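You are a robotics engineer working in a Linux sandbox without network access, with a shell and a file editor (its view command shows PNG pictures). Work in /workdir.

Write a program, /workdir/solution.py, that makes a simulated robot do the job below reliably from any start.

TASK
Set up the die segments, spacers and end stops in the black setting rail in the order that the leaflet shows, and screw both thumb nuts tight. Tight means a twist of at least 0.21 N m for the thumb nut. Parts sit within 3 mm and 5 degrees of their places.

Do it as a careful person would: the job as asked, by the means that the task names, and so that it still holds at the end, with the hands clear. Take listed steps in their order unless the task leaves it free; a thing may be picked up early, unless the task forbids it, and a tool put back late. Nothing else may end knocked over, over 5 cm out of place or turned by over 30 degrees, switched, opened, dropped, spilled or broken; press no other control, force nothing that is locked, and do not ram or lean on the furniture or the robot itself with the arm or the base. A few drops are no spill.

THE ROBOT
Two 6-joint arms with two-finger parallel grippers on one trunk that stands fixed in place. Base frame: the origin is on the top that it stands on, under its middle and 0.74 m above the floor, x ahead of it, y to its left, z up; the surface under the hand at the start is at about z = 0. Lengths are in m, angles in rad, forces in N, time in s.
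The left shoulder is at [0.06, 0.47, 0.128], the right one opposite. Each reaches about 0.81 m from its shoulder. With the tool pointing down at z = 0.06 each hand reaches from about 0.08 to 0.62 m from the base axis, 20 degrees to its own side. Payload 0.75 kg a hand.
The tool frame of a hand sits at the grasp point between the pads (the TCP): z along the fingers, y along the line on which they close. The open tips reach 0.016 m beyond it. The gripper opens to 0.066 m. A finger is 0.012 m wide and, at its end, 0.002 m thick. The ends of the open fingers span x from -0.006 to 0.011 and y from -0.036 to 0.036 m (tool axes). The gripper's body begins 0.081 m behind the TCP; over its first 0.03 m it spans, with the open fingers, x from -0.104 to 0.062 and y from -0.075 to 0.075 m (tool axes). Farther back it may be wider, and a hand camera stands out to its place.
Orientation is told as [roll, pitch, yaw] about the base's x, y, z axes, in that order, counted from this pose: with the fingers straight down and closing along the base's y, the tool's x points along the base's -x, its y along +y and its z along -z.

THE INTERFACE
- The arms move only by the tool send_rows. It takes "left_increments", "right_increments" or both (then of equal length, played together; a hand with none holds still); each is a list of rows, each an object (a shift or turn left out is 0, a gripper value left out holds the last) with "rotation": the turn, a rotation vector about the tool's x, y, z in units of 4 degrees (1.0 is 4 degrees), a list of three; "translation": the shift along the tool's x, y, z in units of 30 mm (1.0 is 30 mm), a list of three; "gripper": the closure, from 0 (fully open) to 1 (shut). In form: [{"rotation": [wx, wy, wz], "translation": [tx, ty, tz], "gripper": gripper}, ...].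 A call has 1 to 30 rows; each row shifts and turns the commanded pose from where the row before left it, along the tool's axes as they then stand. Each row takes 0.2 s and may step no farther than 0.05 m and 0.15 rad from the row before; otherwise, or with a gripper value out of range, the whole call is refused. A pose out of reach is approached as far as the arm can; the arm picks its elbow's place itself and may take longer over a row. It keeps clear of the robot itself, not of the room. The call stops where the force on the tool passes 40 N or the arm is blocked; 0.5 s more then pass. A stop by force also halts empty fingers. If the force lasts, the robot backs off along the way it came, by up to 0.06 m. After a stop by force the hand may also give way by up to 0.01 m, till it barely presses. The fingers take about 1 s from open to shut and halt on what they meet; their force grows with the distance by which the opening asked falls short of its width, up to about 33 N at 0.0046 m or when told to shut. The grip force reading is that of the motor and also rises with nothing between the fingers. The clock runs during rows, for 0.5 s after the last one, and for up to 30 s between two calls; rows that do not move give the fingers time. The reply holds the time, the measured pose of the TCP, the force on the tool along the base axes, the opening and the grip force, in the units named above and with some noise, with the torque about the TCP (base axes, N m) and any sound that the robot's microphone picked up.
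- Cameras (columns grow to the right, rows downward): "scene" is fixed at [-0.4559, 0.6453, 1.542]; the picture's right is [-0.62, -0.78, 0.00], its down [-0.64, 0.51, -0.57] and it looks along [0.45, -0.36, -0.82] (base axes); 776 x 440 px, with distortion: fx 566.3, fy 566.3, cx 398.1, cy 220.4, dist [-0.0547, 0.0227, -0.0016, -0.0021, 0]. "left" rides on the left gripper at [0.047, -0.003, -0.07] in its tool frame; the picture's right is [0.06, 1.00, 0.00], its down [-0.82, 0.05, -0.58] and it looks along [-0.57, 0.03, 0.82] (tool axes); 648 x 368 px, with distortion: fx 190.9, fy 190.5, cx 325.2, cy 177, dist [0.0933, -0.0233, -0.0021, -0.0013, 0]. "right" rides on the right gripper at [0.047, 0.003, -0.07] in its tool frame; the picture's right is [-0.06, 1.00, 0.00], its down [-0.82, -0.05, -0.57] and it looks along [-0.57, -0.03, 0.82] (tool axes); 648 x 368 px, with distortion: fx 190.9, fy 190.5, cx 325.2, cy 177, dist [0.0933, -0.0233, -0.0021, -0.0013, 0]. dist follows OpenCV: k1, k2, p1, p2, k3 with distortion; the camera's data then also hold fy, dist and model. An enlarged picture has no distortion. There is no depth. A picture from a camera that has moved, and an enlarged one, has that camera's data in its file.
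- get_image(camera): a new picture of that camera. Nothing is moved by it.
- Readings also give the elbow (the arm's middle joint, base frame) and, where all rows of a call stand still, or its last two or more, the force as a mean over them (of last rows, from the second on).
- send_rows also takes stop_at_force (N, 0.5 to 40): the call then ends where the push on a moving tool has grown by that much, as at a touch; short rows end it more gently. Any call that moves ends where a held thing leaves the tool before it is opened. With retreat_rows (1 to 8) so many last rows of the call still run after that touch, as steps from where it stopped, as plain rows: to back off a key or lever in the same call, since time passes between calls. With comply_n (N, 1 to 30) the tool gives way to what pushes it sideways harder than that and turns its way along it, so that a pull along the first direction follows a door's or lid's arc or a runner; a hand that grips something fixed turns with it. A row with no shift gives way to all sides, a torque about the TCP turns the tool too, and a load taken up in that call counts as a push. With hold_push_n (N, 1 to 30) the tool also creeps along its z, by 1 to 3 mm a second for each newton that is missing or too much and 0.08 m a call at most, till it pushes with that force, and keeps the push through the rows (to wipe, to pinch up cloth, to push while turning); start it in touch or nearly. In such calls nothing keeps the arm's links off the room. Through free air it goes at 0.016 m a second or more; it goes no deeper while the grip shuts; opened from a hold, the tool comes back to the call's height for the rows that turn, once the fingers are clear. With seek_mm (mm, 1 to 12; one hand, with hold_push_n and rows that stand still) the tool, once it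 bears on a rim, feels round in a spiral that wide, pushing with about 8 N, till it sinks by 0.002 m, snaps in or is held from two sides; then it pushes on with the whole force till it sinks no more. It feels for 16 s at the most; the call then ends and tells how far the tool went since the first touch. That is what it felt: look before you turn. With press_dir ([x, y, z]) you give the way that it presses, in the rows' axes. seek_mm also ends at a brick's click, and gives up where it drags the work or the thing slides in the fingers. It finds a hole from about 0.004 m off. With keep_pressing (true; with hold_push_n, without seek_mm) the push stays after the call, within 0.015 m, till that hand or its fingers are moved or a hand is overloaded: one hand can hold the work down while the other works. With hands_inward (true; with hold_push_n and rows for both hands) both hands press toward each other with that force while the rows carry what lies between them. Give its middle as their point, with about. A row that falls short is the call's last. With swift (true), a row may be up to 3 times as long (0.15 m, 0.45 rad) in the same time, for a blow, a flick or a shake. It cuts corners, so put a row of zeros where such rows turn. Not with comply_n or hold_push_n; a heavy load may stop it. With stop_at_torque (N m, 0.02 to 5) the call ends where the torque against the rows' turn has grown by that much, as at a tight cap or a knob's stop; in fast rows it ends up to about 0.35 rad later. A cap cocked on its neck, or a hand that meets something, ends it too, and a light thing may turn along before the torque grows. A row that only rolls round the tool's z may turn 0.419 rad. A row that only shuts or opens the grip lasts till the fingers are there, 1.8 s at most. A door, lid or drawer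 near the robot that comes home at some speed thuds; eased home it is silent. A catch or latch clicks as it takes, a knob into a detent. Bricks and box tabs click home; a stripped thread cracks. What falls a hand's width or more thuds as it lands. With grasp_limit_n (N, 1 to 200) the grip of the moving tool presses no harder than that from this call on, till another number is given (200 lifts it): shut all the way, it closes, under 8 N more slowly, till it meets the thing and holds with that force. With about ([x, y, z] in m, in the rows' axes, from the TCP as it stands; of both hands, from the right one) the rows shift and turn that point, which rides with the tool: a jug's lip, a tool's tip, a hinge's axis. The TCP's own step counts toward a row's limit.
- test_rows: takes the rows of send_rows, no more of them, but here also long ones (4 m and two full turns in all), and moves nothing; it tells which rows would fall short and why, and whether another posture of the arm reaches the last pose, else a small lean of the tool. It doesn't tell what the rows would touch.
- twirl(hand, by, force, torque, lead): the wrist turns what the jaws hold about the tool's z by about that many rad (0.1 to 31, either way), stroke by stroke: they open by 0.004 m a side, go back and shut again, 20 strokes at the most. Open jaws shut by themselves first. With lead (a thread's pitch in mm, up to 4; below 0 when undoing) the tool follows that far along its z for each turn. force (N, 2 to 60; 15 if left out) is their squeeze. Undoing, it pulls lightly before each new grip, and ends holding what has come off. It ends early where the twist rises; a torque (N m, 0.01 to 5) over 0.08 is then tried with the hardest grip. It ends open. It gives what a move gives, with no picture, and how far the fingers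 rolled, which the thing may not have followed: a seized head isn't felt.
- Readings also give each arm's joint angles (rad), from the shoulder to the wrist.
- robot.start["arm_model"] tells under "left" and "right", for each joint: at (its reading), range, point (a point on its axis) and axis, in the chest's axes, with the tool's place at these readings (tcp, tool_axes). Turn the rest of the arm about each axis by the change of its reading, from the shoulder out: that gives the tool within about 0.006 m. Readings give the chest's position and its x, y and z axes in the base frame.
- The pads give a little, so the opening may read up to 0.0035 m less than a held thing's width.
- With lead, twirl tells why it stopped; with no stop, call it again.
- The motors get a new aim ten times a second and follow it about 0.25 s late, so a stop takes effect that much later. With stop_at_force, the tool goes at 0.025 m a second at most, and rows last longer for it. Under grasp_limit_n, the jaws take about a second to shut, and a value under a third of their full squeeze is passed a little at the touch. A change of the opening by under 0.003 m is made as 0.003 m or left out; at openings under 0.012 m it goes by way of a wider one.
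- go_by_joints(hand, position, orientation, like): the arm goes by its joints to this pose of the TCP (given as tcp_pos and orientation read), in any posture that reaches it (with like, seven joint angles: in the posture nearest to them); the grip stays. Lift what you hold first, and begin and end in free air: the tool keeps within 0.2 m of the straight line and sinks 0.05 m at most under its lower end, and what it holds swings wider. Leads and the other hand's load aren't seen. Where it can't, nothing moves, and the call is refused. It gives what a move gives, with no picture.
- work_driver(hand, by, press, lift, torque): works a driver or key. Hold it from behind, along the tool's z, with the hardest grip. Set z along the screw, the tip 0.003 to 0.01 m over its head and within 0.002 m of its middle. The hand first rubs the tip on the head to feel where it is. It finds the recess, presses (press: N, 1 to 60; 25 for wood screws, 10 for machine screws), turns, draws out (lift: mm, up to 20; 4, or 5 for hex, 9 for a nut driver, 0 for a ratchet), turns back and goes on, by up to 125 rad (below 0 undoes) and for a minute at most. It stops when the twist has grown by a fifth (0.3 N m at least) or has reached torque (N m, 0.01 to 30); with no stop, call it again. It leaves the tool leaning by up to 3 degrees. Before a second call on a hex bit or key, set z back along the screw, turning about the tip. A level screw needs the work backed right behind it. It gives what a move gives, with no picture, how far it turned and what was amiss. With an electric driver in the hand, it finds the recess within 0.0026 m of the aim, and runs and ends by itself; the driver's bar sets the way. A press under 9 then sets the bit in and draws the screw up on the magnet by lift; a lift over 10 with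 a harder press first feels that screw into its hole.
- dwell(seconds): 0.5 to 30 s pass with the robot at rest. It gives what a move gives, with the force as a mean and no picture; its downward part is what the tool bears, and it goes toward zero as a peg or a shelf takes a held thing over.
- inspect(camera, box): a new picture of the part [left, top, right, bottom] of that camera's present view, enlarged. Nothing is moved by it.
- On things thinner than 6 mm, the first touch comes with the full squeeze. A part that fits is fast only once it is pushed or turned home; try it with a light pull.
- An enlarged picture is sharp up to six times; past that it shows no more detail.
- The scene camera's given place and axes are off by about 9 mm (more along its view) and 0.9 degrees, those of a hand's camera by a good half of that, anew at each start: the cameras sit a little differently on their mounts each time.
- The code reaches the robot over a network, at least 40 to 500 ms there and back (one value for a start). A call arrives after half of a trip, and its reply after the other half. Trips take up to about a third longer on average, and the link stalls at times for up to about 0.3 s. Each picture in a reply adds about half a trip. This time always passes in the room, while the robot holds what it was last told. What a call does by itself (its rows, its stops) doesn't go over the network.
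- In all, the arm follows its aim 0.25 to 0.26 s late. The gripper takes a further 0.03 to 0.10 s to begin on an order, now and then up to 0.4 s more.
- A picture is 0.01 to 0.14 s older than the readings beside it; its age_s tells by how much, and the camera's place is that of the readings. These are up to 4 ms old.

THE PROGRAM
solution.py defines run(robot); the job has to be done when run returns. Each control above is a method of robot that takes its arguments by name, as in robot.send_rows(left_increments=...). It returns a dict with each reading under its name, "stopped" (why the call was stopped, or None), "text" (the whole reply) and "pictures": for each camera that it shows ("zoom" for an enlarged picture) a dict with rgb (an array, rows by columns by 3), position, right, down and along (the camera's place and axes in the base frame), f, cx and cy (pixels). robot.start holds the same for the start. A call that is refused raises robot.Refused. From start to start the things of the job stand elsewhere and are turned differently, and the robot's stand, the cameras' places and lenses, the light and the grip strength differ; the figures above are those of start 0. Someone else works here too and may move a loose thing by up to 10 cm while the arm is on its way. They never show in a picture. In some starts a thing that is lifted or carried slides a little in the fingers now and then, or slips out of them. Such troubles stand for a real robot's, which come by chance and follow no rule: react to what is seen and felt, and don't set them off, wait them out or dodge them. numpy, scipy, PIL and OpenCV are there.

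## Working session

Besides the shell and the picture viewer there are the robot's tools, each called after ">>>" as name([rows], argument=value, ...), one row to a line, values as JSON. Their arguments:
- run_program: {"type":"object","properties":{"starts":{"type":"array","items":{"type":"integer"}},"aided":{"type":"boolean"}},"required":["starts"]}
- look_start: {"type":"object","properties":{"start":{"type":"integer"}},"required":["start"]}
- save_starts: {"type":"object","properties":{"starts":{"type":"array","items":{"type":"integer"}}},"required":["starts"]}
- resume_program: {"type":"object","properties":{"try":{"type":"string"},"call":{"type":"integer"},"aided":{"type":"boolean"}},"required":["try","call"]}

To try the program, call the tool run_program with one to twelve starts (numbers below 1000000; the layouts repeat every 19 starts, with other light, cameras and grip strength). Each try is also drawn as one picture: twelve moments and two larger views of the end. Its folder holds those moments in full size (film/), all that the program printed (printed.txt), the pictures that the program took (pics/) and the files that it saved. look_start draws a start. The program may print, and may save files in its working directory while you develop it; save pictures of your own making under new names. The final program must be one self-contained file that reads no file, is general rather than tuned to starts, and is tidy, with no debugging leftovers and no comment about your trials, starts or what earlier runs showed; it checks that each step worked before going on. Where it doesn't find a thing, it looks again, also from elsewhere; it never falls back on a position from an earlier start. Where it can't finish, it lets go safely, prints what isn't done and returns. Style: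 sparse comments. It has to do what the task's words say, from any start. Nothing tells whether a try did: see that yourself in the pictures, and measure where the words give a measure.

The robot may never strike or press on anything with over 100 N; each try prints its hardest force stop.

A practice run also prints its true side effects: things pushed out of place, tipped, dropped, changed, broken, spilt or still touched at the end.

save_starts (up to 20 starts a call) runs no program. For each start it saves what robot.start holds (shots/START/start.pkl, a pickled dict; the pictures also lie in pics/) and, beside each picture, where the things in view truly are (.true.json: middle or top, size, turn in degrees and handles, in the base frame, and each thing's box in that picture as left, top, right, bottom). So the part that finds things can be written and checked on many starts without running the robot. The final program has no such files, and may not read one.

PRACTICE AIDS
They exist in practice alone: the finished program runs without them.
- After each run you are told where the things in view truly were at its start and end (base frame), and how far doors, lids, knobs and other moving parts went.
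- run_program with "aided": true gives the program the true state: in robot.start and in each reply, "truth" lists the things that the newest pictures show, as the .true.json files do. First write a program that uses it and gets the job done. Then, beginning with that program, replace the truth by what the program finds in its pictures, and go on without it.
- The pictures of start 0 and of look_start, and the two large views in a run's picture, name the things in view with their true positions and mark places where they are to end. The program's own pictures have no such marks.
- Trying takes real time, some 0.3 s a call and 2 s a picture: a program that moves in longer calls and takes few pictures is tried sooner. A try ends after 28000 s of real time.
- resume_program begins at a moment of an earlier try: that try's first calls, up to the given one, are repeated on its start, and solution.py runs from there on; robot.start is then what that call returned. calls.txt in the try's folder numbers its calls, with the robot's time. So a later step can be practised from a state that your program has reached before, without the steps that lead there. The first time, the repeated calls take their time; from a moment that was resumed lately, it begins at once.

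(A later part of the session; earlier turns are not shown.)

>>> run_program(starts=[526,515,516,518,520,522,524,530])

```text
start 526: the program ran to its end; ended at 934 s after 588 calls; force stops 0; side effects: none; picture: runs/053_start526/film.png
truly, at the start (base frame, m): end stop middle [0.318, 0.512, 0.047], turned -90.0 degrees; long yellow die segment middle [0.224, 0.136, 0.031], turned 59.0 degrees; short yellow die segment middle [0.317, 0.449, 0.044], turned -90.0 degrees; middle yellow die segment middle [0.317, 0.153, 0.031], turned -3.0 degrees; spacer block middle [0.224, 0.337, 0.022], turned -91.0 degrees; middle blue die segment middle [0.496, -0.171, 0.031], turned -46.0 degrees; long blue die segment middle [0.263, 0.27, 0.031], turned 119.0 degrees; short blue die segment middle [0.402, 0.471, 0.044], turned -90.0 degrees; spacer block middle [0.278, -0.083, 0.022], turned 119.0 degrees; short green die segment middle [0.317, -0.308, 0.044], turned -90.0 degrees; middle green die segment middle [0.267, -0.264, 0.031], turned 28.0 degrees; long green die segment middle [0.21, -0.303, 0.031], turned 167.0 degrees; end stop middle [0.318, -0.372, 0.047], turned -90.0 degrees; thumb nut middle [0.461, 0.141, 0.009], turned -12.0 degrees; thumb nut middle [0.432, -0.046, 0.009], turned -63.0 degrees; longest blue die segment middle [0.403, -0.237, 0.044], turned -90.0 degrees
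truly, at the end (base frame, m): end stop middle [0.36, 0.229, 0.047], turned 90.0 degrees; long yellow die segment middle [0.36, 0.191, 0.044], turned 90.0 degrees; short yellow die segment middle [0.36, 0.163, 0.044], turned -90.0 degrees; middle yellow die segment middle [0.36, 0.143, 0.044], turned -90.0 degrees; spacer block middle [0.36, 0.121, 0.035], turned 90.0 degrees; middle blue die segment middle [0.36, 0.098, 0.044], turned -90.0 degrees; long blue die segment middle [0.36, 0.066, 0.044], turned 90.0 degrees; short blue die segment middle [0.36, 0.037, 0.044], turned -90.0 degrees; spacer block middle [0.36, 0.02, 0.035], turned 90.0 degrees; short green die segment middle [0.36, 0.002, 0.044], turned -90.0 degrees; middle green die segment middle [0.36, -0.018, 0.044], turned 90.0 degrees; long green die segment middle [0.36, -0.05, 0.044], turned 90.0 degrees; end stop middle [0.36, -0.09, 0.047], turned -90.0 degrees; thumb nut middle [0.36, 0.23, 0.083], turned -60.0 degrees; thumb nut middle [0.36, -0.09, 0.083], turned -128.0 degrees; longest yellow die segment middle [0.402, 0.402, 0.044], turned -90.0 degrees
The thumb nut holds a twist of 0.42 N m.
The thumb nut holds a twist of 0.41 N m.
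All parts are in their places and both thumb nuts are tight.

start 515: the program ran to its end; ended at 1023 s after 641 calls; force stops 0; side effects: none; picture: runs/053_start515/film.png
truly, at the start (base frame, m): end stop middle [0.317, 0.412, 0.047], turned -90.0 degrees; long yellow die segment middle [0.26, -0.081, 0.031], turned 30.0 degrees; short yellow die segment middle [0.317, 0.349, 0.044], turned -90.0 degrees; middle yellow die segment middle [0.438, 0.485, 0.031], turned -32.0 degrees; spacer block middle [0.21, 0.362, 0.022], turned 103.0 degrees; middle blue die segment middle [0.272, -0.03, 0.031], turned 28.0 degrees; long blue die segment middle [0.233, 0.414, 0.031], turned -36.0 degrees; short blue die segment middle [0.402, 0.371, 0.044], turned -90.0 degrees; spacer block middle [0.455, -0.336, 0.022], turned 92.0 degrees; short green die segment middle [0.318, -0.408, 0.044], turned -90.0 degrees; middle green die segment middle [0.325, -0.55, 0.031], turned 13.0 degrees; long green die segment middle [0.239, -0.53, 0.031], turned 141.0 degrees; end stop middle [0.318, -0.472, 0.047], turned -90.0 degrees; thumb nut middle [0.441, 0.029, 0.009], turned 63.0 degrees; thumb nut middle [0.109, -0.009, 0.009], turned -179.0 degrees; longest yellow die segment middle [0.402, 0.302, 0.044], turned -90.0 degrees
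truly, at the end (base frame, m): end stop middle [0.36, 0.13, 0.047], turned -90.0 degrees; long yellow die segment middle [0.36, 0.092, 0.044], turned 90.0 degrees; short yellow die segment middle [0.36, 0.064, 0.044], turned -90.0 degrees; middle yellow die segment middle [0.36, 0.044, 0.044], turned -90.0 degrees; spacer block middle [0.36, 0.022, 0.035], turned -91.0 degrees; middle blue die segment middle [0.36, -0.001, 0.044], turned -91.0 degrees; long blue die segment middle [0.36, -0.033, 0.044], turned 89.0 degrees; short blue die segment middle [0.36, -0.062, 0.044], turned -90.0 degrees; spacer block middle [0.36, -0.08, 0.035], turned -90.0 degrees; short green die segment middle [0.36, -0.098, 0.044], turned -90.0 degrees; middle green die segment middle [0.36, -0.118, 0.044], turned 90.0 degrees; long green die segment middle [0.36, -0.15, 0.044], turned 90.0 degrees; end stop middle [0.36, -0.19, 0.047], turned -90.0 degrees; thumb nut middle [0.36, 0.13, 0.083], turned 123.0 degrees; thumb nut middle [0.36, -0.19, 0.083], turned -108.0 degrees; longest green die segment middle [0.403, -0.46, 0.044], turned -90.0 degrees
The thumb nut holds a twist of 0.43 N m.
The thumb nut holds a twist of 0.44 N m.
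All parts are in their places and both thumb nuts are tight.

start 516: the program ran to its end; ended at 1009 s after 675 calls; force stops 0; side effects: none; picture: runs/053_start516/film.png
truly, at the start (base frame, m): end stop middle [0.318, 0.412, 0.047], turned -90.0 degrees; long yellow die segment middle [0.463, -0.059, 0.031], turned -14.0 degrees; short yellow die segment middle [0.317, 0.349, 0.044], turned -90.0 degrees; middle yellow die segment middle [0.274, 0.457, 0.031], turned 38.0 degrees; spacer block middle [0.26, 0.337, 0.022], turned 152.0 degrees; middle blue die segment middle [0.217, -0.204, 0.031], turned 37.0 degrees; long blue die segment middle [0.472, 0.048, 0.031], turned 94.0 degrees; short blue die segment middle [0.402, 0.371, 0.044], turned -90.0 degrees; spacer block middle [0.19, -0.337, 0.022], turned 78.0 degrees; short green die segment middle [0.317, -0.408, 0.044], turned -90.0 degrees; middle green die segment middle [0.237, -0.347, 0.031], turned 73.0 degrees; long green die segment middle [0.188, -0.281, 0.031], turned 131.0 degrees; end stop middle [0.318, -0.472, 0.047], turned -90.0 degrees; thumb nut middle [0.5, 0.269, 0.009], turned -153.0 degrees; thumb nut middle [0.223, 0.143, 0.009], turned -1.0 degrees; longest blue die segment middle [0.403, -0.337, 0.044], turned -90.0 degrees
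truly, at the end (base frame, m): end stop middle [0.36, 0.13, 0.047], turned -90.0 degrees; long yellow die segment middle [0.36, 0.092, 0.044], turned 90.0 degrees; short yellow die segment middle [0.36, 0.065, 0.044], turned -90.0 degrees; middle yellow die segment middle [0.36, 0.045, 0.044], turned -90.0 degrees; spacer block middle [0.36, 0.022, 0.035], turned 90.0 degrees; middle blue die segment middle [0.36, 0.0, 0.044], turned -90.0 degrees; long blue die segment middle [0.36, -0.033, 0.044], turned 90.0 degrees; short blue die segment middle [0.36, -0.062, 0.044], turned -90.0 degrees; spacer block middle [0.36, -0.08, 0.035], turned 90.0 degrees; short green die segment middle [0.36, -0.099, 0.044], turned -90.0 degrees; middle green die segment middle [0.36, -0.119, 0.044], turned 90.0 degrees; long green die segment middle [0.36, -0.152, 0.044], turned 90.0 degrees; end stop middle [0.36, -0.19, 0.047], turned 90.0 degrees; thumb nut middle [0.36, 0.13, 0.083], turned 67.0 degrees; thumb nut middle [0.36, -0.19, 0.083], turned -40.0 degrees; longest green die segment middle [0.403, -0.46, 0.044], turned -90.0 degrees
The thumb nut holds a twist of 0.44 N m.
The thumb nut holds a twist of 0.47 N m.
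All parts are in their places and both thumb nuts are tight.

start 518: the program ran to its end; ended at 1152 s after 754 calls; force stops 0; side effects: none; picture: runs/053_start518/film.png
truly, at the start (base frame, m): end stop middle [0.317, 0.412, 0.047], turned -90.0 degrees; long yellow die segment middle [0.177, -0.002, 0.031], turned 145.0 degrees; short yellow die segment middle [0.317, 0.349, 0.044], turned -90.0 degrees; middle yellow die segment middle [0.228, 0.348, 0.031], turned 12.0 degrees; spacer block middle [0.27, 0.315, 0.022], turned 167.0 degrees; middle blue die segment middle [0.438, -0.062, 0.031], turned -95.0 degrees; long blue die segment middle [0.176, 0.113, 0.031], turned -133.0 degrees; short blue die segment middle [0.402, 0.371, 0.044], turned -90.0 degrees; spacer block middle [0.245, -0.372, 0.022], turned -30.0 degrees; short green die segment middle [0.318, -0.408, 0.044], turned -90.0 degrees; middle green die segment middle [0.266, -0.277, 0.031], turned 130.0 degrees; long green die segment middle [0.453, 0.009, 0.031], turned 29.0 degrees; end stop middle [0.318, -0.472, 0.047], turned -90.0 degrees; thumb nut middle [0.3, -0.08, 0.009], turned 75.0 degrees; thumb nut middle [0.276, -0.149, 0.009], turned 146.0 degrees; longest yellow die segment middle [0.402, 0.302, 0.044], turned -90.0 degrees
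truly, at the end (base frame, m): end stop middle [0.36, 0.13, 0.047], turned -90.0 degrees; long yellow die segment middle [0.36, 0.09, 0.044], turned 90.0 degrees; short yellow die segment middle [0.36, 0.062, 0.044], turned -90.0 degrees; middle yellow die segment middle [0.36, 0.042, 0.044], turned -90.0 degrees; spacer block middle [0.36, 0.019, 0.035], turned 90.0 degrees; middle blue die segment middle [0.36, -0.003, 0.044], turned -90.0 degrees; long blue die segment middle [0.36, -0.036, 0.044], turned -90.0 degrees; short blue die segment middle [0.36, -0.063, 0.044], turned -90.0 degrees; spacer block middle [0.36, -0.081, 0.035], turned 90.0 degrees; short green die segment middle [0.36, -0.098, 0.044], turned -90.0 degrees; middle green die segment middle [0.36, -0.118, 0.044], turned 90.0 degrees; long green die segment middle [0.36, -0.151, 0.044], turned 90.0 degrees; end stop middle [0.36, -0.19, 0.047], turned 90.0 degrees; thumb nut middle [0.36, 0.13, 0.083], turned -6.0 degrees; thumb nut middle [0.36, -0.19, 0.083], turned 156.0 degrees; longest green die segment middle [0.403, -0.46, 0.044], turned -90.0 degrees
Looking again: the left arm: stopped in row 8 (left hand): the held thing left the tool; the commanded pose is now the measured one
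Looking again: the left arm: out of reach
The thumb nut holds a twist of 0.46 N m.
The thumb nut holds a twist of 0.46 N m.
All parts are in their places and both thumb nuts are tight.

start 520: the program ran to its end; ended at 1484 s after 813 calls; force stops 0; side effects: none; picture: runs/053_start520/film.png
truly, at the start (base frame, m): end stop middle [0.318, 0.412, 0.047], turned -90.0 degrees; long yellow die segment middle [0.173, 0.169, 0.031], turned -94.0 degrees; short yellow die segment middle [0.317, 0.349, 0.044], turned -90.0 degrees; middle yellow die segment middle [0.28, 0.477, 0.031], turned -81.0 degrees; spacer block middle [0.476, 0.408, 0.022], turned 40.0 degrees; middle blue die segment middle [0.194, -0.108, 0.031], turned -177.0 degrees; short blue die segment middle [0.402, 0.371, 0.044], turned -90.0 degrees; spacer block middle [0.276, -0.232, 0.022], turned 97.0 degrees; short green die segment middle [0.317, -0.408, 0.044], turned -90.0 degrees; middle green die segment middle [0.195, -0.16, 0.031], turned 104.0 degrees; long green die segment middle [0.477, -0.107, 0.031], turned -51.0 degrees; end stop middle [0.318, -0.472, 0.047], turned -90.0 degrees; thumb nut middle [0.472, -0.042, 0.009], turned 33.0 degrees; thumb nut middle [0.285, 0.008, 0.009], turned -27.0 degrees; longest yellow die segment middle [0.402, 0.302, 0.044], turned -90.0 degrees; longest blue die segment middle [0.403, -0.337, 0.044], turned -90.0 degrees
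truly, at the end (base frame, m): end stop middle [0.36, 0.129, 0.047], turned 90.0 degrees; long yellow die segment middle [0.36, 0.091, 0.044], turned -90.0 degrees; short yellow die segment middle [0.36, 0.064, 0.044], turned 90.0 degrees; middle yellow die segment middle [0.36, 0.044, 0.044], turned -90.0 degrees; spacer block middle [0.36, 0.021, 0.035], turned -90.0 degrees; middle blue die segment middle [0.36, -0.001, 0.044], turned 90.0 degrees; long blue die segment middle [0.36, -0.034, 0.044], turned 90.0 degrees; short blue die segment middle [0.36, -0.061, 0.044], turned 90.0 degrees; spacer block middle [0.36, -0.08, 0.035], turned 90.0 degrees; short green die segment middle [0.36, -0.098, 0.044], turned 90.0 degrees; middle green die segment middle [0.36, -0.118, 0.044], turned 90.0 degrees; long green die segment middle [0.36, -0.151, 0.044], turned 90.0 degrees; end stop middle [0.36, -0.19, 0.047], turned -90.0 degrees; thumb nut middle [0.36, -0.19, 0.083], turned -102.0 degrees; thumb nut middle [0.36, 0.13, 0.083], turned -73.0 degrees; longest green die segment middle [0.403, -0.46, 0.044], turned -90.0 degrees
Looking again: the left arm: stopped in row 5 (left hand): the held thing left the tool; the commanded pose is now the measured one
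Looking again: the left arm: stopped in row 6 (left hand): the held thing left the tool; the commanded pose is now the measured one
Looking again: the thumb nut is not where it was
The thumb nut holds a twist of 0.39 N m.
The thumb nut holds a twist of 0.36 N m.
All parts are in their places and both thumb nuts are tight.

start 522: the program ran to its end; ended at 1136 s after 693 calls; force stops 0; side effects: none; picture: runs/053_start522/film.png
truly, at the start (base frame, m): end stop middle [0.317, 0.412, 0.047], turned -90.0 degrees; long yellow die segment middle [0.233, 0.391, 0.031], turned -91.0 degrees; short yellow die segment middle [0.317, 0.349, 0.044], turned -90.0 degrees; middle yellow die segment middle [0.489, 0.172, 0.031], turned -8.0 degrees; spacer block middle [0.4, 0.121, 0.022], turned -95.0 degrees; middle blue die segment middle [0.251, -0.317, 0.031], turned -147.0 degrees; long blue die segment middle [0.455, 0.502, 0.031], turned 80.0 degrees; short blue die segment middle [0.402, 0.371, 0.044], turned -90.0 degrees; spacer block middle [0.446, -0.365, 0.022], turned -155.0 degrees; short green die segment middle [0.318, -0.408, 0.044], turned -90.0 degrees; middle green die segment middle [0.446, -0.262, 0.031], turned -12.0 degrees; long green die segment middle [0.427, -0.185, 0.031], turned -162.0 degrees; end stop middle [0.318, -0.472, 0.047], turned -90.0 degrees; thumb nut middle [0.187, -0.061, 0.009], turned 177.0 degrees; thumb nut middle [0.119, -0.29, 0.009], turned 102.0 degrees; longest yellow die segment middle [0.402, 0.302, 0.044], turned -90.0 degrees
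truly, at the end (base frame, m): end stop middle [0.36, 0.129, 0.047], turned -90.0 degrees; long yellow die segment middle [0.36, 0.091, 0.044], turned -90.0 degrees; short yellow die segment middle [0.36, 0.063, 0.044], turned -90.0 degrees; middle yellow die segment middle [0.36, 0.043, 0.044], turned 90.0 degrees; spacer block middle [0.36, 0.021, 0.035], turned -90.0 degrees; middle blue die segment middle [0.36, -0.002, 0.044], turned 90.0 degrees; long blue die segment middle [0.36, -0.034, 0.044], turned 90.0 degrees; short blue die segment middle [0.36, -0.062, 0.044], turned -90.0 degrees; spacer block middle [0.36, -0.079, 0.035], turned -90.0 degrees; short green die segment middle [0.36, -0.097, 0.044], turned 90.0 degrees; middle green die segment middle [0.36, -0.117, 0.044], turned 90.0 degrees; long green die segment middle [0.36, -0.15, 0.044], turned 90.0 degrees; end stop middle [0.36, -0.189, 0.047], turned 90.0 degrees; thumb nut middle [0.36, 0.13, 0.083], turned 51.0 degrees; thumb nut middle [0.36, -0.19, 0.083], turned 72.0 degrees; longest green die segment middle [0.403, -0.46, 0.044], turned -90.0 degrees
The thumb nut holds a twist of 0.40 N m.
The thumb nut holds a twist of 0.43 N m.
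All parts are in their places and both thumb nuts are tight.

start 524: the program ran to its end; ended at 1038 s after 665 calls; force stops 0; side effects: none; picture: runs/053_start524/film.png
truly, at the start (base frame, m): end stop middle [0.317, 0.412, 0.047], turned -90.0 degrees; long yellow die segment middle [0.419, 0.061, 0.031], turned 71.0 degrees; short yellow die segment middle [0.317, 0.349, 0.044], turned -90.0 degrees; spacer block middle [0.288, 0.173, 0.022], turned 101.0 degrees; middle blue die segment middle [0.476, -0.314, 0.031], turned -78.0 degrees; long blue die segment middle [0.452, -0.042, 0.031], turned 2.0 degrees; short blue die segment middle [0.402, 0.371, 0.044], turned -90.0 degrees; spacer block middle [0.454, -0.448, 0.022], turned 38.0 degrees; short green die segment middle [0.318, -0.408, 0.044], turned -90.0 degrees; middle green die segment middle [0.267, -0.507, 0.031], turned 1.0 degrees; long green die segment middle [0.241, -0.226, 0.031], turned 101.0 degrees; end stop middle [0.318, -0.472, 0.047], turned -90.0 degrees; thumb nut middle [0.215, -0.11, 0.009], turned 134.0 degrees; thumb nut middle [0.283, -0.06, 0.009], turned 118.0 degrees; longest yellow die segment middle [0.402, 0.302, 0.044], turned -90.0 degrees; longest blue die segment middle [0.403, -0.337, 0.044], turned -90.0 degrees
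truly, at the end (base frame, m): end stop middle [0.36, 0.13, 0.047], turned -90.0 degrees; long yellow die segment middle [0.36, 0.092, 0.044], turned 90.0 degrees; short yellow die segment middle [0.36, 0.064, 0.044], turned -90.0 degrees; middle yellow die segment middle [0.36, 0.044, 0.044], turned -90.0 degrees; spacer block middle [0.36, 0.021, 0.035], turned -90.0 degrees; middle blue die segment middle [0.36, -0.001, 0.044], turned -90.0 degrees; long blue die segment middle [0.36, -0.034, 0.044], turned 90.0 degrees; short blue die segment middle [0.36, -0.062, 0.044], turned 90.0 degrees; spacer block middle [0.36, -0.079, 0.035], turned -90.0 degrees; short green die segment middle [0.36, -0.097, 0.044], turned 90.0 degrees; middle green die segment middle [0.36, -0.119, 0.044], turned 90.0 degrees; long green die segment middle [0.36, -0.152, 0.044], turned -90.0 degrees; end stop middle [0.361, -0.19, 0.047], turned 90.0 degrees; thumb nut middle [0.36, -0.19, 0.083], turned 174.0 degrees; thumb nut middle [0.36, 0.13, 0.083], turned -159.0 degrees; longest green die segment middle [0.403, -0.46, 0.044], turned -90.0 degrees
The thumb nut holds a twist of 0.44 N m.
The thumb nut holds a twist of 0.48 N m.
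All parts are in their places and both thumb nuts are tight.

start 530: the program ran to its end; ended at 1039 s after 714 calls; force stops 0; side effects: none; picture: runs/053_start530/film.png
truly, at the start (base frame, m): end stop middle [0.317, 0.412, 0.047], turned -90.0 degrees; long yellow die segment middle [0.469, 0.182, 0.031], turned 10.0 degrees; short yellow die segment middle [0.317, 0.349, 0.044], turned -90.0 degrees; middle yellow die segment middle [0.22, 0.075, 0.031], turned 55.0 degrees; spacer block middle [0.417, 0.517, 0.022], turned -93.0 degrees; middle blue die segment middle [0.29, -0.015, 0.031], turned 36.0 degrees; long blue die segment middle [0.256, 0.454, 0.031], turned -166.0 degrees; short blue die segment middle [0.402, 0.371, 0.044], turned -90.0 degrees; spacer block middle [0.26, -0.11, 0.01], turned 37.0 degrees; short green die segment middle [0.318, -0.408, 0.044], turned -90.0 degrees; middle green die segment middle [0.39, -0.541, 0.031], turned 72.0 degrees; long green die segment middle [0.267, -0.547, 0.031], turned -24.0 degrees; end stop middle [0.318, -0.472, 0.047], turned -90.0 degrees; thumb nut middle [0.436, 0.093, 0.009], turned -138.0 degrees; thumb nut middle [0.469, -0.22, 0.009], turned 84.0 degrees; longest yellow die segment middle [0.402, 0.302, 0.044], turned -90.0 degrees
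truly, at the end (base frame, m): end stop middle [0.36, 0.129, 0.047], turned -90.0 degrees; long yellow die segment middle [0.36, 0.091, 0.044], turned -90.0 degrees; short yellow die segment middle [0.36, 0.064, 0.044], turned -90.0 degrees; middle yellow die segment middle [0.36, 0.044, 0.044], turned 90.0 degrees; spacer block middle [0.36, 0.021, 0.035], turned -90.0 degrees; middle blue die segment middle [0.36, -0.002, 0.044], turned 90.0 degrees; long blue die segment middle [0.36, -0.035, 0.044], turned -90.0 degrees; short blue die segment middle [0.36, -0.063, 0.044], turned -90.0 degrees; spacer block middle [0.36, -0.08, 0.035], turned -90.0 degrees; short green die segment middle [0.36, -0.098, 0.044], turned 90.0 degrees; middle green die segment middle [0.36, -0.118, 0.044], turned -90.0 degrees; long green die segment middle [0.36, -0.15, 0.044], turned 90.0 degrees; end stop middle [0.36, -0.19, 0.047], turned 90.0 degrees; thumb nut middle [0.36, 0.13, 0.083], turned 124.0 degrees; thumb nut middle [0.36, -0.19, 0.083], turned 95.0 degrees; longest green die segment middle [0.403, -0.46, 0.044], turned -90.0 degrees
The thumb nut holds a twist of 0.39 N m.
The thumb nut holds a twist of 0.41 N m.
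All parts are in their places and both thumb nuts are tight.
```

>>> run_program(starts=[532,533,536,538,540,542])

```text
start 532: the program ran to its end; ended at 1220 s after 849 calls; force stops 0; side effects: none; picture: runs/054_start532/film.png
truly, at the start (base frame, m): end stop middle [0.318, 0.412, 0.047], turned -90.0 degrees; long yellow die segment middle [0.273, -0.101, 0.031], turned 38.0 degrees; short yellow die segment middle [0.317, 0.349, 0.044], turned -90.0 degrees; middle yellow die segment middle [0.265, 0.246, 0.031], turned 120.0 degrees; spacer block middle [0.264, 0.383, 0.022], turned -1.0 degrees; middle blue die segment middle [0.352, -0.242, 0.027], turned 26.0 degrees; long blue die segment middle [0.285, 0.074, 0.031], turned -58.0 degrees; short blue die segment middle [0.403, 0.371, 0.044], turned -90.0 degrees; spacer block middle [0.462, -0.305, 0.022], turned 9.0 degrees; short green die segment middle [0.317, -0.408, 0.044], turned -90.0 degrees; middle green die segment middle [0.205, -0.038, 0.031], turned 46.0 degrees; long green die segment middle [0.446, -0.114, 0.013], turned -112.0 degrees; end stop middle [0.318, -0.472, 0.047], turned -90.0 degrees; thumb nut middle [0.133, 0.124, 0.009], turned -127.0 degrees; thumb nut middle [0.514, -0.209, 0.009], turned -59.0 degrees; longest blue die segment middle [0.403, -0.337, 0.044], turned -90.0 degrees
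truly, at the end (base frame, m): end stop middle [0.36, 0.129, 0.047], turned -90.0 degrees; long yellow die segment middle [0.36, 0.091, 0.044], turned -90.0 degrees; short yellow die segment middle [0.36, 0.064, 0.044], turned -89.0 degrees; middle yellow die segment middle [0.36, 0.043, 0.044], turned 90.0 degrees; spacer block middle [0.36, 0.021, 0.035], turned -90.0 degrees; middle blue die segment middle [0.36, -0.002, 0.044], turned 90.0 degrees; long blue die segment middle [0.36, -0.034, 0.044], turned -90.0 degrees; short blue die segment middle [0.36, -0.063, 0.044], turned -90.0 degrees; spacer block middle [0.36, -0.08, 0.035], turned 90.0 degrees; short green die segment middle [0.36, -0.098, 0.044], turned -90.0 degrees; middle green die segment middle [0.36, -0.118, 0.044], turned 90.0 degrees; long green die segment middle [0.36, -0.151, 0.044], turned 90.0 degrees; end stop middle [0.36, -0.19, 0.047], turned 90.0 degrees; thumb nut middle [0.36, 0.13, 0.083], turned 147.0 degrees; thumb nut middle [0.36, -0.19, 0.083], turned 48.0 degrees; longest green die segment middle [0.403, -0.46, 0.044], turned -90.0 degrees
The thumb nut holds a twist of 0.36 N m.
Looking again: the left arm: stopped in row 5 (left hand): the held thing left the tool; the commanded pose is now the measured one
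Looking again: the blue 25 mm die segment is not where it was
The thumb nut holds a twist of 0.43 N m.
All parts are in their places and both thumb nuts are tight.

start 533: the program ran to its end; ended at 1093 s after 654 calls; force stops 0; side effects: none; picture: runs/054_start533/film.png
truly, at the start (base frame, m): end stop middle [0.267, 0.412, 0.047], turned -90.0 degrees; long yellow die segment middle [0.211, 0.398, 0.031], turned 29.0 degrees; short yellow die segment middle [0.267, 0.349, 0.044], turned -90.0 degrees; middle yellow die segment middle [0.265, 0.496, 0.031], turned 149.0 degrees; spacer block middle [0.222, 0.236, 0.022], turned 170.0 degrees; middle blue die segment middle [0.186, 0.003, 0.031], turned -140.0 degrees; long blue die segment middle [0.166, 0.294, 0.031], turned 131.0 degrees; short blue die segment middle [0.352, 0.371, 0.044], turned -90.0 degrees; spacer block middle [0.197, -0.24, 0.022], turned 53.0 degrees; short green die segment middle [0.268, -0.408, 0.044], turned -90.0 degrees; middle green die segment middle [0.191, -0.422, 0.031], turned -85.0 degrees; long green die segment middle [0.391, -0.194, 0.031], turned -168.0 degrees; end stop middle [0.268, -0.472, 0.047], turned -90.0 degrees; thumb nut middle [0.169, -0.129, 0.009], turned -138.0 degrees; thumb nut middle [0.253, -0.029, 0.009], turned 178.0 degrees; longest yellow die segment middle [0.352, 0.302, 0.044], turned -90.0 degrees
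truly, at the end (base frame, m): end stop middle [0.31, 0.129, 0.047], turned 90.0 degrees; long yellow die segment middle [0.31, 0.091, 0.044], turned -90.0 degrees; short yellow die segment middle [0.31, 0.063, 0.044], turned -90.0 degrees; middle yellow die segment middle [0.31, 0.043, 0.044], turned 90.0 degrees; spacer block middle [0.31, 0.02, 0.035], turned 90.0 degrees; middle blue die segment middle [0.31, -0.002, 0.044], turned -90.0 degrees; long blue die segment middle [0.31, -0.035, 0.044], turned 89.0 degrees; short blue die segment middle [0.31, -0.062, 0.044], turned -90.0 degrees; spacer block middle [0.31, -0.08, 0.035], turned 90.0 degrees; short green die segment middle [0.31, -0.097, 0.044], turned 90.0 degrees; middle green die segment middle [0.31, -0.117, 0.044], turned 90.0 degrees; long green die segment middle [0.31, -0.151, 0.044], turned 90.0 degrees; end stop middle [0.31, -0.19, 0.047], turned 90.0 degrees; thumb nut middle [0.31, -0.19, 0.083], turned -84.0 degrees; thumb nut middle [0.31, 0.13, 0.083], turned 94.0 degrees; longest green die segment middle [0.353, -0.46, 0.044], turned -90.0 degrees
The thumb nut holds a twist of 0.45 N m.
The thumb nut holds a twist of 0.38 N m.
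All parts are in their places and both thumb nuts are tight.

start 536: the program ran to its end; ended at 1055 s after 658 calls; force stops 0; side effects: none; picture: runs/054_start536/film.png
truly, at the start (base frame, m): end stop middle [0.318, 0.412, 0.047], turned -90.0 degrees; long yellow die segment middle [0.41, 0.519, 0.031], turned 28.0 degrees; short yellow die segment middle [0.317, 0.349, 0.044], turned -90.0 degrees; middle yellow die segment middle [0.238, 0.409, 0.031], turned 94.0 degrees; spacer block middle [0.207, 0.173, 0.022], turned 128.0 degrees; middle blue die segment middle [0.413, 0.021, 0.031], turned -82.0 degrees; long blue die segment middle [0.467, 0.488, 0.031], turned 79.0 degrees; short blue die segment middle [0.402, 0.371, 0.044], turned -90.0 degrees; spacer block middle [0.359, -0.349, 0.026], turned 90.0 degrees; short green die segment middle [0.317, -0.408, 0.044], turned -90.0 degrees; middle green die segment middle [0.435, -0.168, 0.031], turned -166.0 degrees; long green die segment middle [0.237, -0.217, 0.031], turned 21.0 degrees; end stop middle [0.318, -0.472, 0.047], turned -90.0 degrees; thumb nut middle [0.29, -0.051, 0.009], turned 55.0 degrees; thumb nut middle [0.509, -0.4, 0.009], turned 13.0 degrees; longest yellow die segment middle [0.402, 0.302, 0.044], turned -90.0 degrees
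truly, at the end (base frame, m): end stop middle [0.36, 0.13, 0.047], turned -90.0 degrees; long yellow die segment middle [0.36, 0.092, 0.044], turned -90.0 degrees; short yellow die segment middle [0.36, 0.064, 0.044], turned -90.0 degrees; middle yellow die segment middle [0.36, 0.044, 0.044], turned 90.0 degrees; spacer block middle [0.36, 0.022, 0.035], turned -90.0 degrees; middle blue die segment middle [0.36, -0.001, 0.044], turned -90.0 degrees; long blue die segment middle [0.36, -0.035, 0.044], turned -90.0 degrees; short blue die segment middle [0.36, -0.063, 0.044], turned -90.0 degrees; spacer block middle [0.36, -0.08, 0.035], turned 90.0 degrees; short green die segment middle [0.36, -0.098, 0.044], turned 89.0 degrees; middle green die segment middle [0.36, -0.118, 0.044], turned -90.0 degrees; long green die segment middle [0.36, -0.151, 0.044], turned -90.0 degrees; end stop middle [0.36, -0.19, 0.047], turned 90.0 degrees; thumb nut middle [0.36, 0.13, 0.083], turned 48.0 degrees; thumb nut middle [0.36, -0.19, 0.083], turned 114.0 degrees; longest green die segment middle [0.403, -0.46, 0.044], turned -90.0 degrees
The thumb nut holds a twist of 0.41 N m.
The thumb nut holds a twist of 0.43 N m.
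All parts are in their places and both thumb nuts are tight.

start 538: the program ran to its end; ended at 1028 s after 644 calls; force stops 0; side effects: none; picture: runs/054_start538/film.png
truly, at the start (base frame, m): end stop middle [0.318, 0.512, 0.047], turned -90.0 degrees; long yellow die segment middle [0.266, 0.001, 0.031], turned -26.0 degrees; short yellow die segment middle [0.317, 0.449, 0.044], turned -90.0 degrees; middle yellow die segment middle [0.279, 0.105, 0.031], turned 35.0 degrees; spacer block middle [0.321, 0.215, 0.022], turned -89.0 degrees; middle blue die segment middle [0.437, -0.09, 0.031], turned 134.0 degrees; long blue die segment middle [0.473, 0.314, 0.031], turned -56.0 degrees; short blue die segment middle [0.402, 0.471, 0.044], turned -90.0 degrees; short green die segment middle [0.317, -0.308, 0.044], turned -90.0 degrees; middle green die segment middle [0.198, -0.103, 0.031], turned 22.0 degrees; long green die segment middle [0.257, -0.332, 0.031], turned 149.0 degrees; end stop middle [0.318, -0.372, 0.047], turned -90.0 degrees; thumb nut middle [0.196, 0.115, 0.009], turned -92.0 degrees; thumb nut middle [0.434, 0.116, 0.009], turned -101.0 degrees; longest blue die segment middle [0.403, -0.237, 0.044], turned -90.0 degrees; longest yellow die segment middle [0.402, 0.402, 0.044], turned -90.0 degrees
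truly, at the end (base frame, m): end stop middle [0.36, 0.229, 0.047], turned 90.0 degrees; long yellow die segment middle [0.36, 0.19, 0.044], turned -90.0 degrees; short yellow die segment middle [0.36, 0.163, 0.044], turned -90.0 degrees; middle yellow die segment middle [0.36, 0.143, 0.044], turned 90.0 degrees; spacer block middle [0.36, 0.02, 0.035], turned -90.0 degrees; middle blue die segment middle [0.36, 0.097, 0.044], turned 91.0 degrees; long blue die segment middle [0.36, 0.065, 0.044], turned -89.0 degrees; short blue die segment middle [0.36, 0.037, 0.044], turned 90.0 degrees; spacer block middle [0.36, 0.12, 0.035], turned -90.0 degrees; short green die segment middle [0.36, 0.002, 0.044], turned 90.0 degrees; middle green die segment middle [0.36, -0.018, 0.044], turned -90.0 degrees; long green die segment middle [0.36, -0.051, 0.044], turned 90.0 degrees; end stop middle [0.36, -0.09, 0.047], turned 90.0 degrees; thumb nut middle [0.36, -0.09, 0.083], turned -129.0 degrees; thumb nut middle [0.36, 0.23, 0.083], turned 180.0 degrees; longest yellow die segment middle [0.402, 0.402, 0.044], turned -90.0 degrees
The thumb nut holds a twist of 0.41 N m.
The thumb nut holds a twist of 0.41 N m.
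All parts are in their places and both thumb nuts are tight.

start 540: the program ran to its end; ended at 1380 s after 793 calls; force stops 0; side effects: none; picture: runs/054_start540/film.png
truly, at the start (base frame, m): end stop middle [0.317, 0.412, 0.047], turned -90.0 degrees; long yellow die segment middle [0.26, -0.085, 0.031], turned -109.0 degrees; short yellow die segment middle [0.317, 0.349, 0.044], turned -90.0 degrees; middle yellow die segment middle [0.314, 0.495, 0.031], turned 139.0 degrees; spacer block middle [0.356, 0.295, 0.028], turned 3.0 degrees; middle blue die segment middle [0.241, -0.284, 0.031], turned -6.0 degrees; long blue die segment middle [0.252, 0.286, 0.031], turned 12.0 degrees; short blue die segment middle [0.402, 0.371, 0.044], turned -90.0 degrees; spacer block middle [0.235, -0.215, 0.022], turned 151.0 degrees; short green die segment middle [0.318, -0.408, 0.044], turned -90.0 degrees; middle green die segment middle [0.171, -0.158, 0.031], turned -122.0 degrees; long green die segment middle [0.471, -0.038, 0.031], turned -147.0 degrees; end stop middle [0.318, -0.472, 0.047], turned -90.0 degrees; thumb nut middle [0.118, 0.111, 0.009], turned -54.0 degrees; thumb nut middle [0.201, -0.359, 0.009], turned 28.0 degrees; longest yellow die segment middle [0.402, 0.302, 0.044], turned -90.0 degrees
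truly, at the end (base frame, m): end stop middle [0.36, 0.13, 0.047], turned -90.0 degrees; long yellow die segment middle [0.36, 0.091, 0.044], turned 90.0 degrees; short yellow die segment middle [0.36, 0.064, 0.044], turned -90.0 degrees; middle yellow die segment middle [0.36, 0.044, 0.044], turned 90.0 degrees; spacer block middle [0.36, 0.021, 0.035], turned 90.0 degrees; middle blue die segment middle [0.36, -0.003, 0.044], turned -90.0 degrees; long blue die segment middle [0.36, -0.036, 0.044], turned 90.0 degrees; short blue die segment middle [0.36, -0.063, 0.044], turned 90.0 degrees; spacer block middle [0.36, -0.081, 0.035], turned -90.0 degrees; short green die segment middle [0.36, -0.098, 0.044], turned 90.0 degrees; middle green die segment middle [0.36, -0.118, 0.044], turned -90.0 degrees; long green die segment middle [0.36, -0.151, 0.044], turned -90.0 degrees; end stop middle [0.36, -0.19, 0.047], turned 90.0 degrees; thumb nut middle [0.36, 0.13, 0.083], turned -74.0 degrees; thumb nut middle [0.36, -0.19, 0.083], turned 130.0 degrees; longest green die segment middle [0.403, -0.46, 0.044], turned -90.0 degrees
The thumb nut holds a twist of 0.40 N m.
Looking again: the end stop is not on its stud
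Looking again: the end stop is not where it was
The thumb nut holds a twist of 0.43 N m.
All parts are in their places and both thumb nuts are tight.

start 542: the program ran to its end; ended at 1098 s after 673 calls; force stops 0; side effects: none; picture: runs/054_start542/film.png
truly, at the start (base frame, m): end stop middle [0.267, 0.462, 0.047], turned -90.0 degrees; long yellow die segment middle [0.265, 0.168, 0.031], turned 180.0 degrees; short yellow die segment middle [0.267, 0.399, 0.044], turned -90.0 degrees; middle yellow die segment middle [0.156, 0.256, 0.031], turned -14.0 degrees; spacer block middle [0.302, 0.52, 0.022], turned 48.0 degrees; middle blue die segment middle [0.116, -0.139, 0.031], turned 31.0 degrees; long blue die segment middle [0.377, -0.015, 0.031], turned 10.0 degrees; short blue die segment middle [0.352, 0.421, 0.044], turned -90.0 degrees; spacer block middle [0.137, -0.214, 0.022], turned 49.0 degrees; short green die segment middle [0.268, -0.358, 0.044], turned -90.0 degrees; middle green die segment middle [0.168, -0.152, 0.031], turned 27.0 degrees; long green die segment middle [0.413, -0.077, 0.013], turned -95.0 degrees; end stop middle [0.268, -0.422, 0.047], turned -90.0 degrees; thumb nut middle [0.171, 0.098, 0.009], turned -22.0 degrees; thumb nut middle [0.377, 0.173, 0.009], turned 16.0 degrees; longest blue die segment middle [0.353, -0.287, 0.044], turned -90.0 degrees
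truly, at the end (base frame, m): end stop middle [0.31, 0.18, 0.047], turned -90.0 degrees; long yellow die segment middle [0.31, 0.141, 0.044], turned -90.0 degrees; short yellow die segment middle [0.31, 0.113, 0.044], turned -90.0 degrees; middle yellow die segment middle [0.31, 0.093, 0.044], turned -90.0 degrees; spacer block middle [0.31, 0.071, 0.035], turned 90.0 degrees; middle blue die segment middle [0.31, 0.048, 0.044], turned 90.0 degrees; long blue die segment middle [0.31, 0.016, 0.044], turned 90.0 degrees; short blue die segment middle [0.31, -0.013, 0.044], turned 90.0 degrees; spacer block middle [0.31, -0.03, 0.035], turned 90.0 degrees; short green die segment middle [0.31, -0.048, 0.044], turned -90.0 degrees; middle green die segment middle [0.31, -0.068, 0.044], turned 90.0 degrees; long green die segment middle [0.31, -0.101, 0.044], turned -90.0 degrees; end stop middle [0.31, -0.14, 0.047], turned -90.0 degrees; thumb nut middle [0.31, -0.14, 0.083], turned -99.0 degrees; thumb nut middle [0.31, 0.18, 0.083], turned 47.0 degrees; longest green die segment middle [0.353, -0.41, 0.044], turned -90.0 degrees
The thumb nut holds a twist of 0.39 N m.
The thumb nut holds a twist of 0.40 N m.
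All parts are in their places and both thumb nuts are tight.
```

>>> run_program(starts=[544,546,547,548,550])

```text
start 544: the program ran to its end; ended at 1248 s after 834 calls; force stops 0; side effects: none; picture: runs/055_start544/film.png
truly, at the start (base frame, m): end stop middle [0.317, 0.412, 0.047], turned -90.0 degrees; long yellow die segment middle [0.379, 0.508, 0.031], turned 148.0 degrees; short yellow die segment middle [0.317, 0.349, 0.044], turned -90.0 degrees; middle yellow die segment middle [0.272, -0.025, 0.031], turned -137.0 degrees; spacer block middle [0.237, 0.36, 0.022], turned -120.0 degrees; middle blue die segment middle [0.429, -0.063, 0.031], turned 93.0 degrees; long blue die segment middle [0.263, 0.089, 0.012], turned 90.0 degrees; short blue die segment middle [0.402, 0.371, 0.044], turned -90.0 degrees; spacer block middle [0.263, -0.172, 0.01], turned 73.0 degrees; short green die segment middle [0.318, -0.408, 0.044], turned -90.0 degrees; middle green die segment middle [0.267, -0.226, 0.031], turned 45.0 degrees; long green die segment middle [0.183, -0.014, 0.031], turned 127.0 degrees; end stop middle [0.318, -0.472, 0.047], turned -90.0 degrees; thumb nut middle [0.192, -0.139, 0.009], turned -111.0 degrees; thumb nut middle [0.261, -0.127, 0.009], turned -24.0 degrees; longest yellow die segment middle [0.402, 0.302, 0.044], turned -90.0 degrees
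truly, at the end (base frame, m): end stop middle [0.36, 0.13, 0.047], turned -90.0 degrees; long yellow die segment middle [0.36, 0.092, 0.044], turned 90.0 degrees; short yellow die segment middle [0.36, 0.064, 0.044], turned -90.0 degrees; middle yellow die segment middle [0.36, 0.044, 0.044], turned 90.0 degrees; spacer block middle [0.36, 0.021, 0.035], turned 90.0 degrees; middle blue die segment middle [0.36, -0.001, 0.044], turned 90.0 degrees; long blue die segment middle [0.36, -0.036, 0.044], turned 90.0 degrees; short blue die segment middle [0.36, -0.063, 0.044], turned -90.0 degrees; spacer block middle [0.36, -0.081, 0.035], turned -90.0 degrees; short green die segment middle [0.36, -0.098, 0.044], turned -90.0 degrees; middle green die segment middle [0.36, -0.118, 0.044], turned 90.0 degrees; long green die segment middle [0.36, -0.151, 0.044], turned -90.0 degrees; end stop middle [0.36, -0.19, 0.047], turned -91.0 degrees; thumb nut middle [0.36, -0.19, 0.083], turned -101.0 degrees; thumb nut middle [0.36, 0.13, 0.083], turned -101.0 degrees; longest green die segment middle [0.403, -0.46, 0.044], turned -90.0 degrees
The thumb nut holds a twist of 0.39 N m.
Looking again: the end stop is not on its stud
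The thumb nut holds a twist of 0.45 N m.
All parts are in their places and both thumb nuts are tight.

start 546: the program ran to its end; ended at 1077 s after 653 calls; force stops 0; side effects: none; picture: runs/055_start546/film.png
truly, at the start (base frame, m): end stop middle [0.268, 0.462, 0.047], turned -90.0 degrees; long yellow die segment middle [0.422, 0.04, 0.031], turned -178.0 degrees; short yellow die segment middle [0.267, 0.399, 0.044], turned -90.0 degrees; middle yellow die segment middle [0.423, 0.327, 0.031], turned -90.0 degrees; spacer block middle [0.165, 0.359, 0.022], turned -87.0 degrees; middle blue die segment middle [0.177, -0.123, 0.031], turned 159.0 degrees; long blue die segment middle [0.401, 0.163, 0.031], turned -16.0 degrees; short blue die segment middle [0.353, 0.421, 0.044], turned -90.0 degrees; spacer block middle [0.365, -0.174, 0.01], turned -123.0 degrees; short green die segment middle [0.267, -0.358, 0.044], turned -90.0 degrees; middle green die segment middle [0.163, -0.071, 0.031], turned -30.0 degrees; long green die segment middle [0.136, 0.06, 0.031], turned -15.0 degrees; end stop middle [0.268, -0.422, 0.047], turned -90.0 degrees; thumb nut middle [0.181, 0.158, 0.009], turned 127.0 degrees; thumb nut middle [0.239, -0.039, 0.009], turned -58.0 degrees; longest yellow die segment middle [0.352, 0.352, 0.044], turned -90.0 degrees
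truly, at the end (base frame, m): end stop middle [0.31, 0.18, 0.047], turned -90.0 degrees; long yellow die segment middle [0.31, 0.141, 0.044], turned -90.0 degrees; short yellow die segment middle [0.31, 0.113, 0.044], turned -90.0 degrees; middle yellow die segment middle [0.31, 0.093, 0.044], turned 90.0 degrees; spacer block middle [0.31, 0.07, 0.035], turned 90.0 degrees; middle blue die segment middle [0.31, 0.048, 0.044], turned 90.0 degrees; long blue die segment middle [0.31, 0.015, 0.044], turned -90.0 degrees; short blue die segment middle [0.31, -0.012, 0.044], turned -90.0 degrees; spacer block middle [0.31, -0.03, 0.035], turned 90.0 degrees; short green die segment middle [0.31, -0.047, 0.044], turned -90.0 degrees; middle green die segment middle [0.31, -0.069, 0.044], turned -90.0 degrees; long green die segment middle [0.31, -0.102, 0.044], turned 90.0 degrees; end stop middle [0.31, -0.14, 0.047], turned -90.0 degrees; thumb nut middle [0.31, 0.18, 0.083], turned 110.0 degrees; thumb nut middle [0.31, -0.14, 0.083], turned -19.0 degrees; longest green die segment middle [0.353, -0.41, 0.044], turned -90.0 degrees
The thumb nut holds a twist of 0.40 N m.
The thumb nut holds a twist of 0.43 N m.
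All parts are in their places and both thumb nuts are tight.

start 547: the program ran to its end; ended at 1136 s after 713 calls; force stops 1, the hardest at 42 N; side effects: none; picture: runs/055_start547/film.png
truly, at the start (base frame, m): end stop middle [0.317, 0.412, 0.047], turned -90.0 degrees; long yellow die segment middle [0.211, 0.332, 0.031], turned 144.0 degrees; short yellow die segment middle [0.317, 0.349, 0.044], turned -90.0 degrees; middle yellow die segment middle [0.261, 0.413, 0.031], turned 156.0 degrees; spacer block middle [0.359, 0.316, 0.028], turned -133.0 degrees; middle blue die segment middle [0.324, -0.559, 0.031], turned 82.0 degrees; long blue die segment middle [0.262, 0.09, 0.031], turned -78.0 degrees; short blue die segment middle [0.402, 0.371, 0.044], turned -90.0 degrees; spacer block middle [0.362, -0.412, 0.028], turned 150.0 degrees; short green die segment middle [0.318, -0.408, 0.044], turned -90.0 degrees; middle green die segment middle [0.455, -0.436, 0.031], turned 82.0 degrees; long green die segment middle [0.265, -0.147, 0.031], turned -153.0 degrees; end stop middle [0.318, -0.472, 0.047], turned -90.0 degrees; thumb nut middle [0.437, -0.039, 0.009], turned -151.0 degrees; thumb nut middle [0.099, -0.106, 0.009], turned 145.0 degrees; longest blue die segment middle [0.403, -0.337, 0.044], turned -90.0 degrees
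truly, at the end (base frame, m): end stop middle [0.36, 0.129, 0.047], turned -90.0 degrees; long yellow die segment middle [0.36, 0.091, 0.044], turned 90.0 degrees; short yellow die segment middle [0.36, 0.064, 0.044], turned -90.0 degrees; middle yellow die segment middle [0.36, 0.044, 0.044], turned 90.0 degrees; spacer block middle [0.36, 0.021, 0.035], turned -90.0 degrees; middle blue die segment middle [0.36, -0.003, 0.044], turned 90.0 degrees; long blue die segment middle [0.36, -0.036, 0.044], turned -90.0 degrees; short blue die segment middle [0.36, -0.063, 0.044], turned -90.0 degrees; spacer block middle [0.36, -0.081, 0.035], turned -90.0 degrees; short green die segment middle [0.36, -0.098, 0.044], turned -90.0 degrees; middle green die segment middle [0.36, -0.118, 0.044], turned 90.0 degrees; long green die segment middle [0.36, -0.151, 0.044], turned 90.0 degrees; end stop middle [0.36, -0.19, 0.047], turned -90.0 degrees; thumb nut middle [0.36, 0.13, 0.083], turned 126.0 degrees; thumb nut middle [0.36, -0.19, 0.083], turned 68.0 degrees; longest green die segment middle [0.403, -0.46, 0.044], turned -90.0 degrees
The thumb nut holds a twist of 0.39 N m.
Looking again: the right arm: stopped in row 6 (right hand): the force on the tool passed its limit at 42 N (the readings are from after the stop); the commanded pose is now the measured one
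The thumb nut holds a twist of 0.39 N m.
All parts are in their places and both thumb nuts are tight.

start 548: the program ran to its end; ended at 1091 s after 725 calls; force stops 0; side effects: none; picture: runs/055_start548/film.png
truly, at the start (base frame, m): end stop middle [0.218, 0.412, 0.047], turned -90.0 degrees; long yellow die segment middle [0.381, 0.385, 0.031], turned 124.0 degrees; short yellow die segment middle [0.217, 0.349, 0.044], turned -90.0 degrees; middle yellow die segment middle [0.33, 0.151, 0.031], turned -87.0 degrees; spacer block middle [0.263, 0.488, 0.022], turned 12.0 degrees; middle blue die segment middle [0.372, -0.199, 0.031], turned 25.0 degrees; long blue die segment middle [0.368, 0.07, 0.031], turned -18.0 degrees; short blue die segment middle [0.302, 0.371, 0.044], turned -90.0 degrees; spacer block middle [0.096, -0.359, 0.022], turned -97.0 degrees; short green die segment middle [0.218, -0.408, 0.044], turned -90.0 degrees; middle green die segment middle [0.145, -0.468, 0.054], turned 100.0 degrees; long green die segment middle [0.384, -0.136, 0.031], turned 2.0 degrees; end stop middle [0.218, -0.472, 0.047], turned -90.0 degrees; thumb nut middle [0.142, 0.001, 0.009], turned -5.0 degrees; thumb nut middle [0.201, -0.563, 0.009], turned 150.0 degrees; longest green die segment middle [0.303, -0.46, 0.044], turned -90.0 degrees
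truly, at the end (base frame, m): end stop middle [0.26, 0.129, 0.047], turned -90.0 degrees; long yellow die segment middle [0.26, 0.09, 0.044], turned 90.0 degrees; short yellow die segment middle [0.26, 0.063, 0.044], turned -90.0 degrees; middle yellow die segment middle [0.26, 0.043, 0.044], turned -90.0 degrees; spacer block middle [0.26, 0.02, 0.035], turned -90.0 degrees; middle blue die segment middle [0.26, -0.002, 0.044], turned 90.0 degrees; long blue die segment middle [0.26, -0.035, 0.044], turned -90.0 degrees; short blue die segment middle [0.26, -0.062, 0.044], turned 90.0 degrees; spacer block middle [0.26, -0.08, 0.035], turned -90.0 degrees; short green die segment middle [0.26, -0.098, 0.044], turned 90.0 degrees; middle green die segment middle [0.26, -0.118, 0.044], turned 90.0 degrees; long green die segment middle [0.26, -0.151, 0.044], turned -90.0 degrees; end stop middle [0.26, -0.19, 0.047], turned 90.0 degrees; thumb nut middle [0.26, 0.13, 0.083], turned 5.0 degrees; thumb nut middle [0.26, -0.19, 0.083], turned 124.0 degrees; longest green die segment middle [0.303, -0.46, 0.044], turned -90.0 degrees
The thumb nut holds a twist of 0.45 N m.
The thumb nut holds a twist of 0.45 N m.
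All parts are in their places and both thumb nuts are tight.

start 550: the program ran to its end; ended at 947 s after 635 calls; force stops 0; side effects: none; picture: runs/055_start550/film.png
truly, at the start (base frame, m): end stop middle [0.318, 0.412, 0.047], turned -90.0 degrees; long yellow die segment middle [0.305, -0.048, 0.031], turned -138.0 degrees; short yellow die segment middle [0.317, 0.349, 0.044], turned -90.0 degrees; middle yellow die segment middle [0.268, 0.458, 0.031], turned -134.0 degrees; spacer block middle [0.451, 0.308, 0.022], turned -70.0 degrees; middle blue die segment middle [0.244, -0.079, 0.031], turned -178.0 degrees; long blue die segment middle [0.223, 0.271, 0.031], turned 104.0 degrees; short blue die segment middle [0.402, 0.371, 0.044], turned -90.0 degrees; spacer block middle [0.222, -0.2, 0.022], turned 94.0 degrees; short green die segment middle [0.317, -0.408, 0.044], turned -90.0 degrees; middle green die segment middle [0.43, -0.063, 0.031], turned -55.0 degrees; long green die segment middle [0.179, -0.037, 0.031], turned 79.0 degrees; end stop middle [0.318, -0.472, 0.047], turned -90.0 degrees; thumb nut middle [0.246, -0.021, 0.009], turned -77.0 degrees; thumb nut middle [0.083, -0.24, 0.009], turned 103.0 degrees; longest yellow die segment middle [0.402, 0.302, 0.044], turned -90.0 degrees
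truly, at the end (base frame, m): end stop middle [0.36, 0.13, 0.047], turned -90.0 degrees; long yellow die segment middle [0.36, 0.092, 0.044], turned 90.0 degrees; short yellow die segment middle [0.36, 0.064, 0.044], turned -90.0 degrees; middle yellow die segment middle [0.36, 0.044, 0.044], turned 90.0 degrees; spacer block middle [0.36, 0.022, 0.035], turned 90.0 degrees; middle blue die segment middle [0.36, -0.001, 0.044], turned 90.0 degrees; long blue die segment middle [0.36, -0.034, 0.044], turned -90.0 degrees; short blue die segment middle [0.36, -0.062, 0.044], turned 90.0 degrees; spacer block middle [0.36, -0.08, 0.035], turned 90.0 degrees; short green die segment middle [0.36, -0.097, 0.044], turned -90.0 degrees; middle green die segment middle [0.36, -0.117, 0.044], turned -90.0 degrees; long green die segment middle [0.36, -0.15, 0.044], turned -91.0 degrees; end stop middle [0.36, -0.189, 0.047], turned 90.0 degrees; thumb nut middle [0.36, 0.13, 0.083], turned 23.0 degrees; thumb nut middle [0.36, -0.19, 0.083], turned 114.0 degrees; longest green die segment middle [0.403, -0.46, 0.044], turned -90.0 degrees
The thumb nut holds a twist of 0.40 N m.
The thumb nut holds a twist of 0.41 N m.
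All parts are in their places and both thumb nuts are tight.
```

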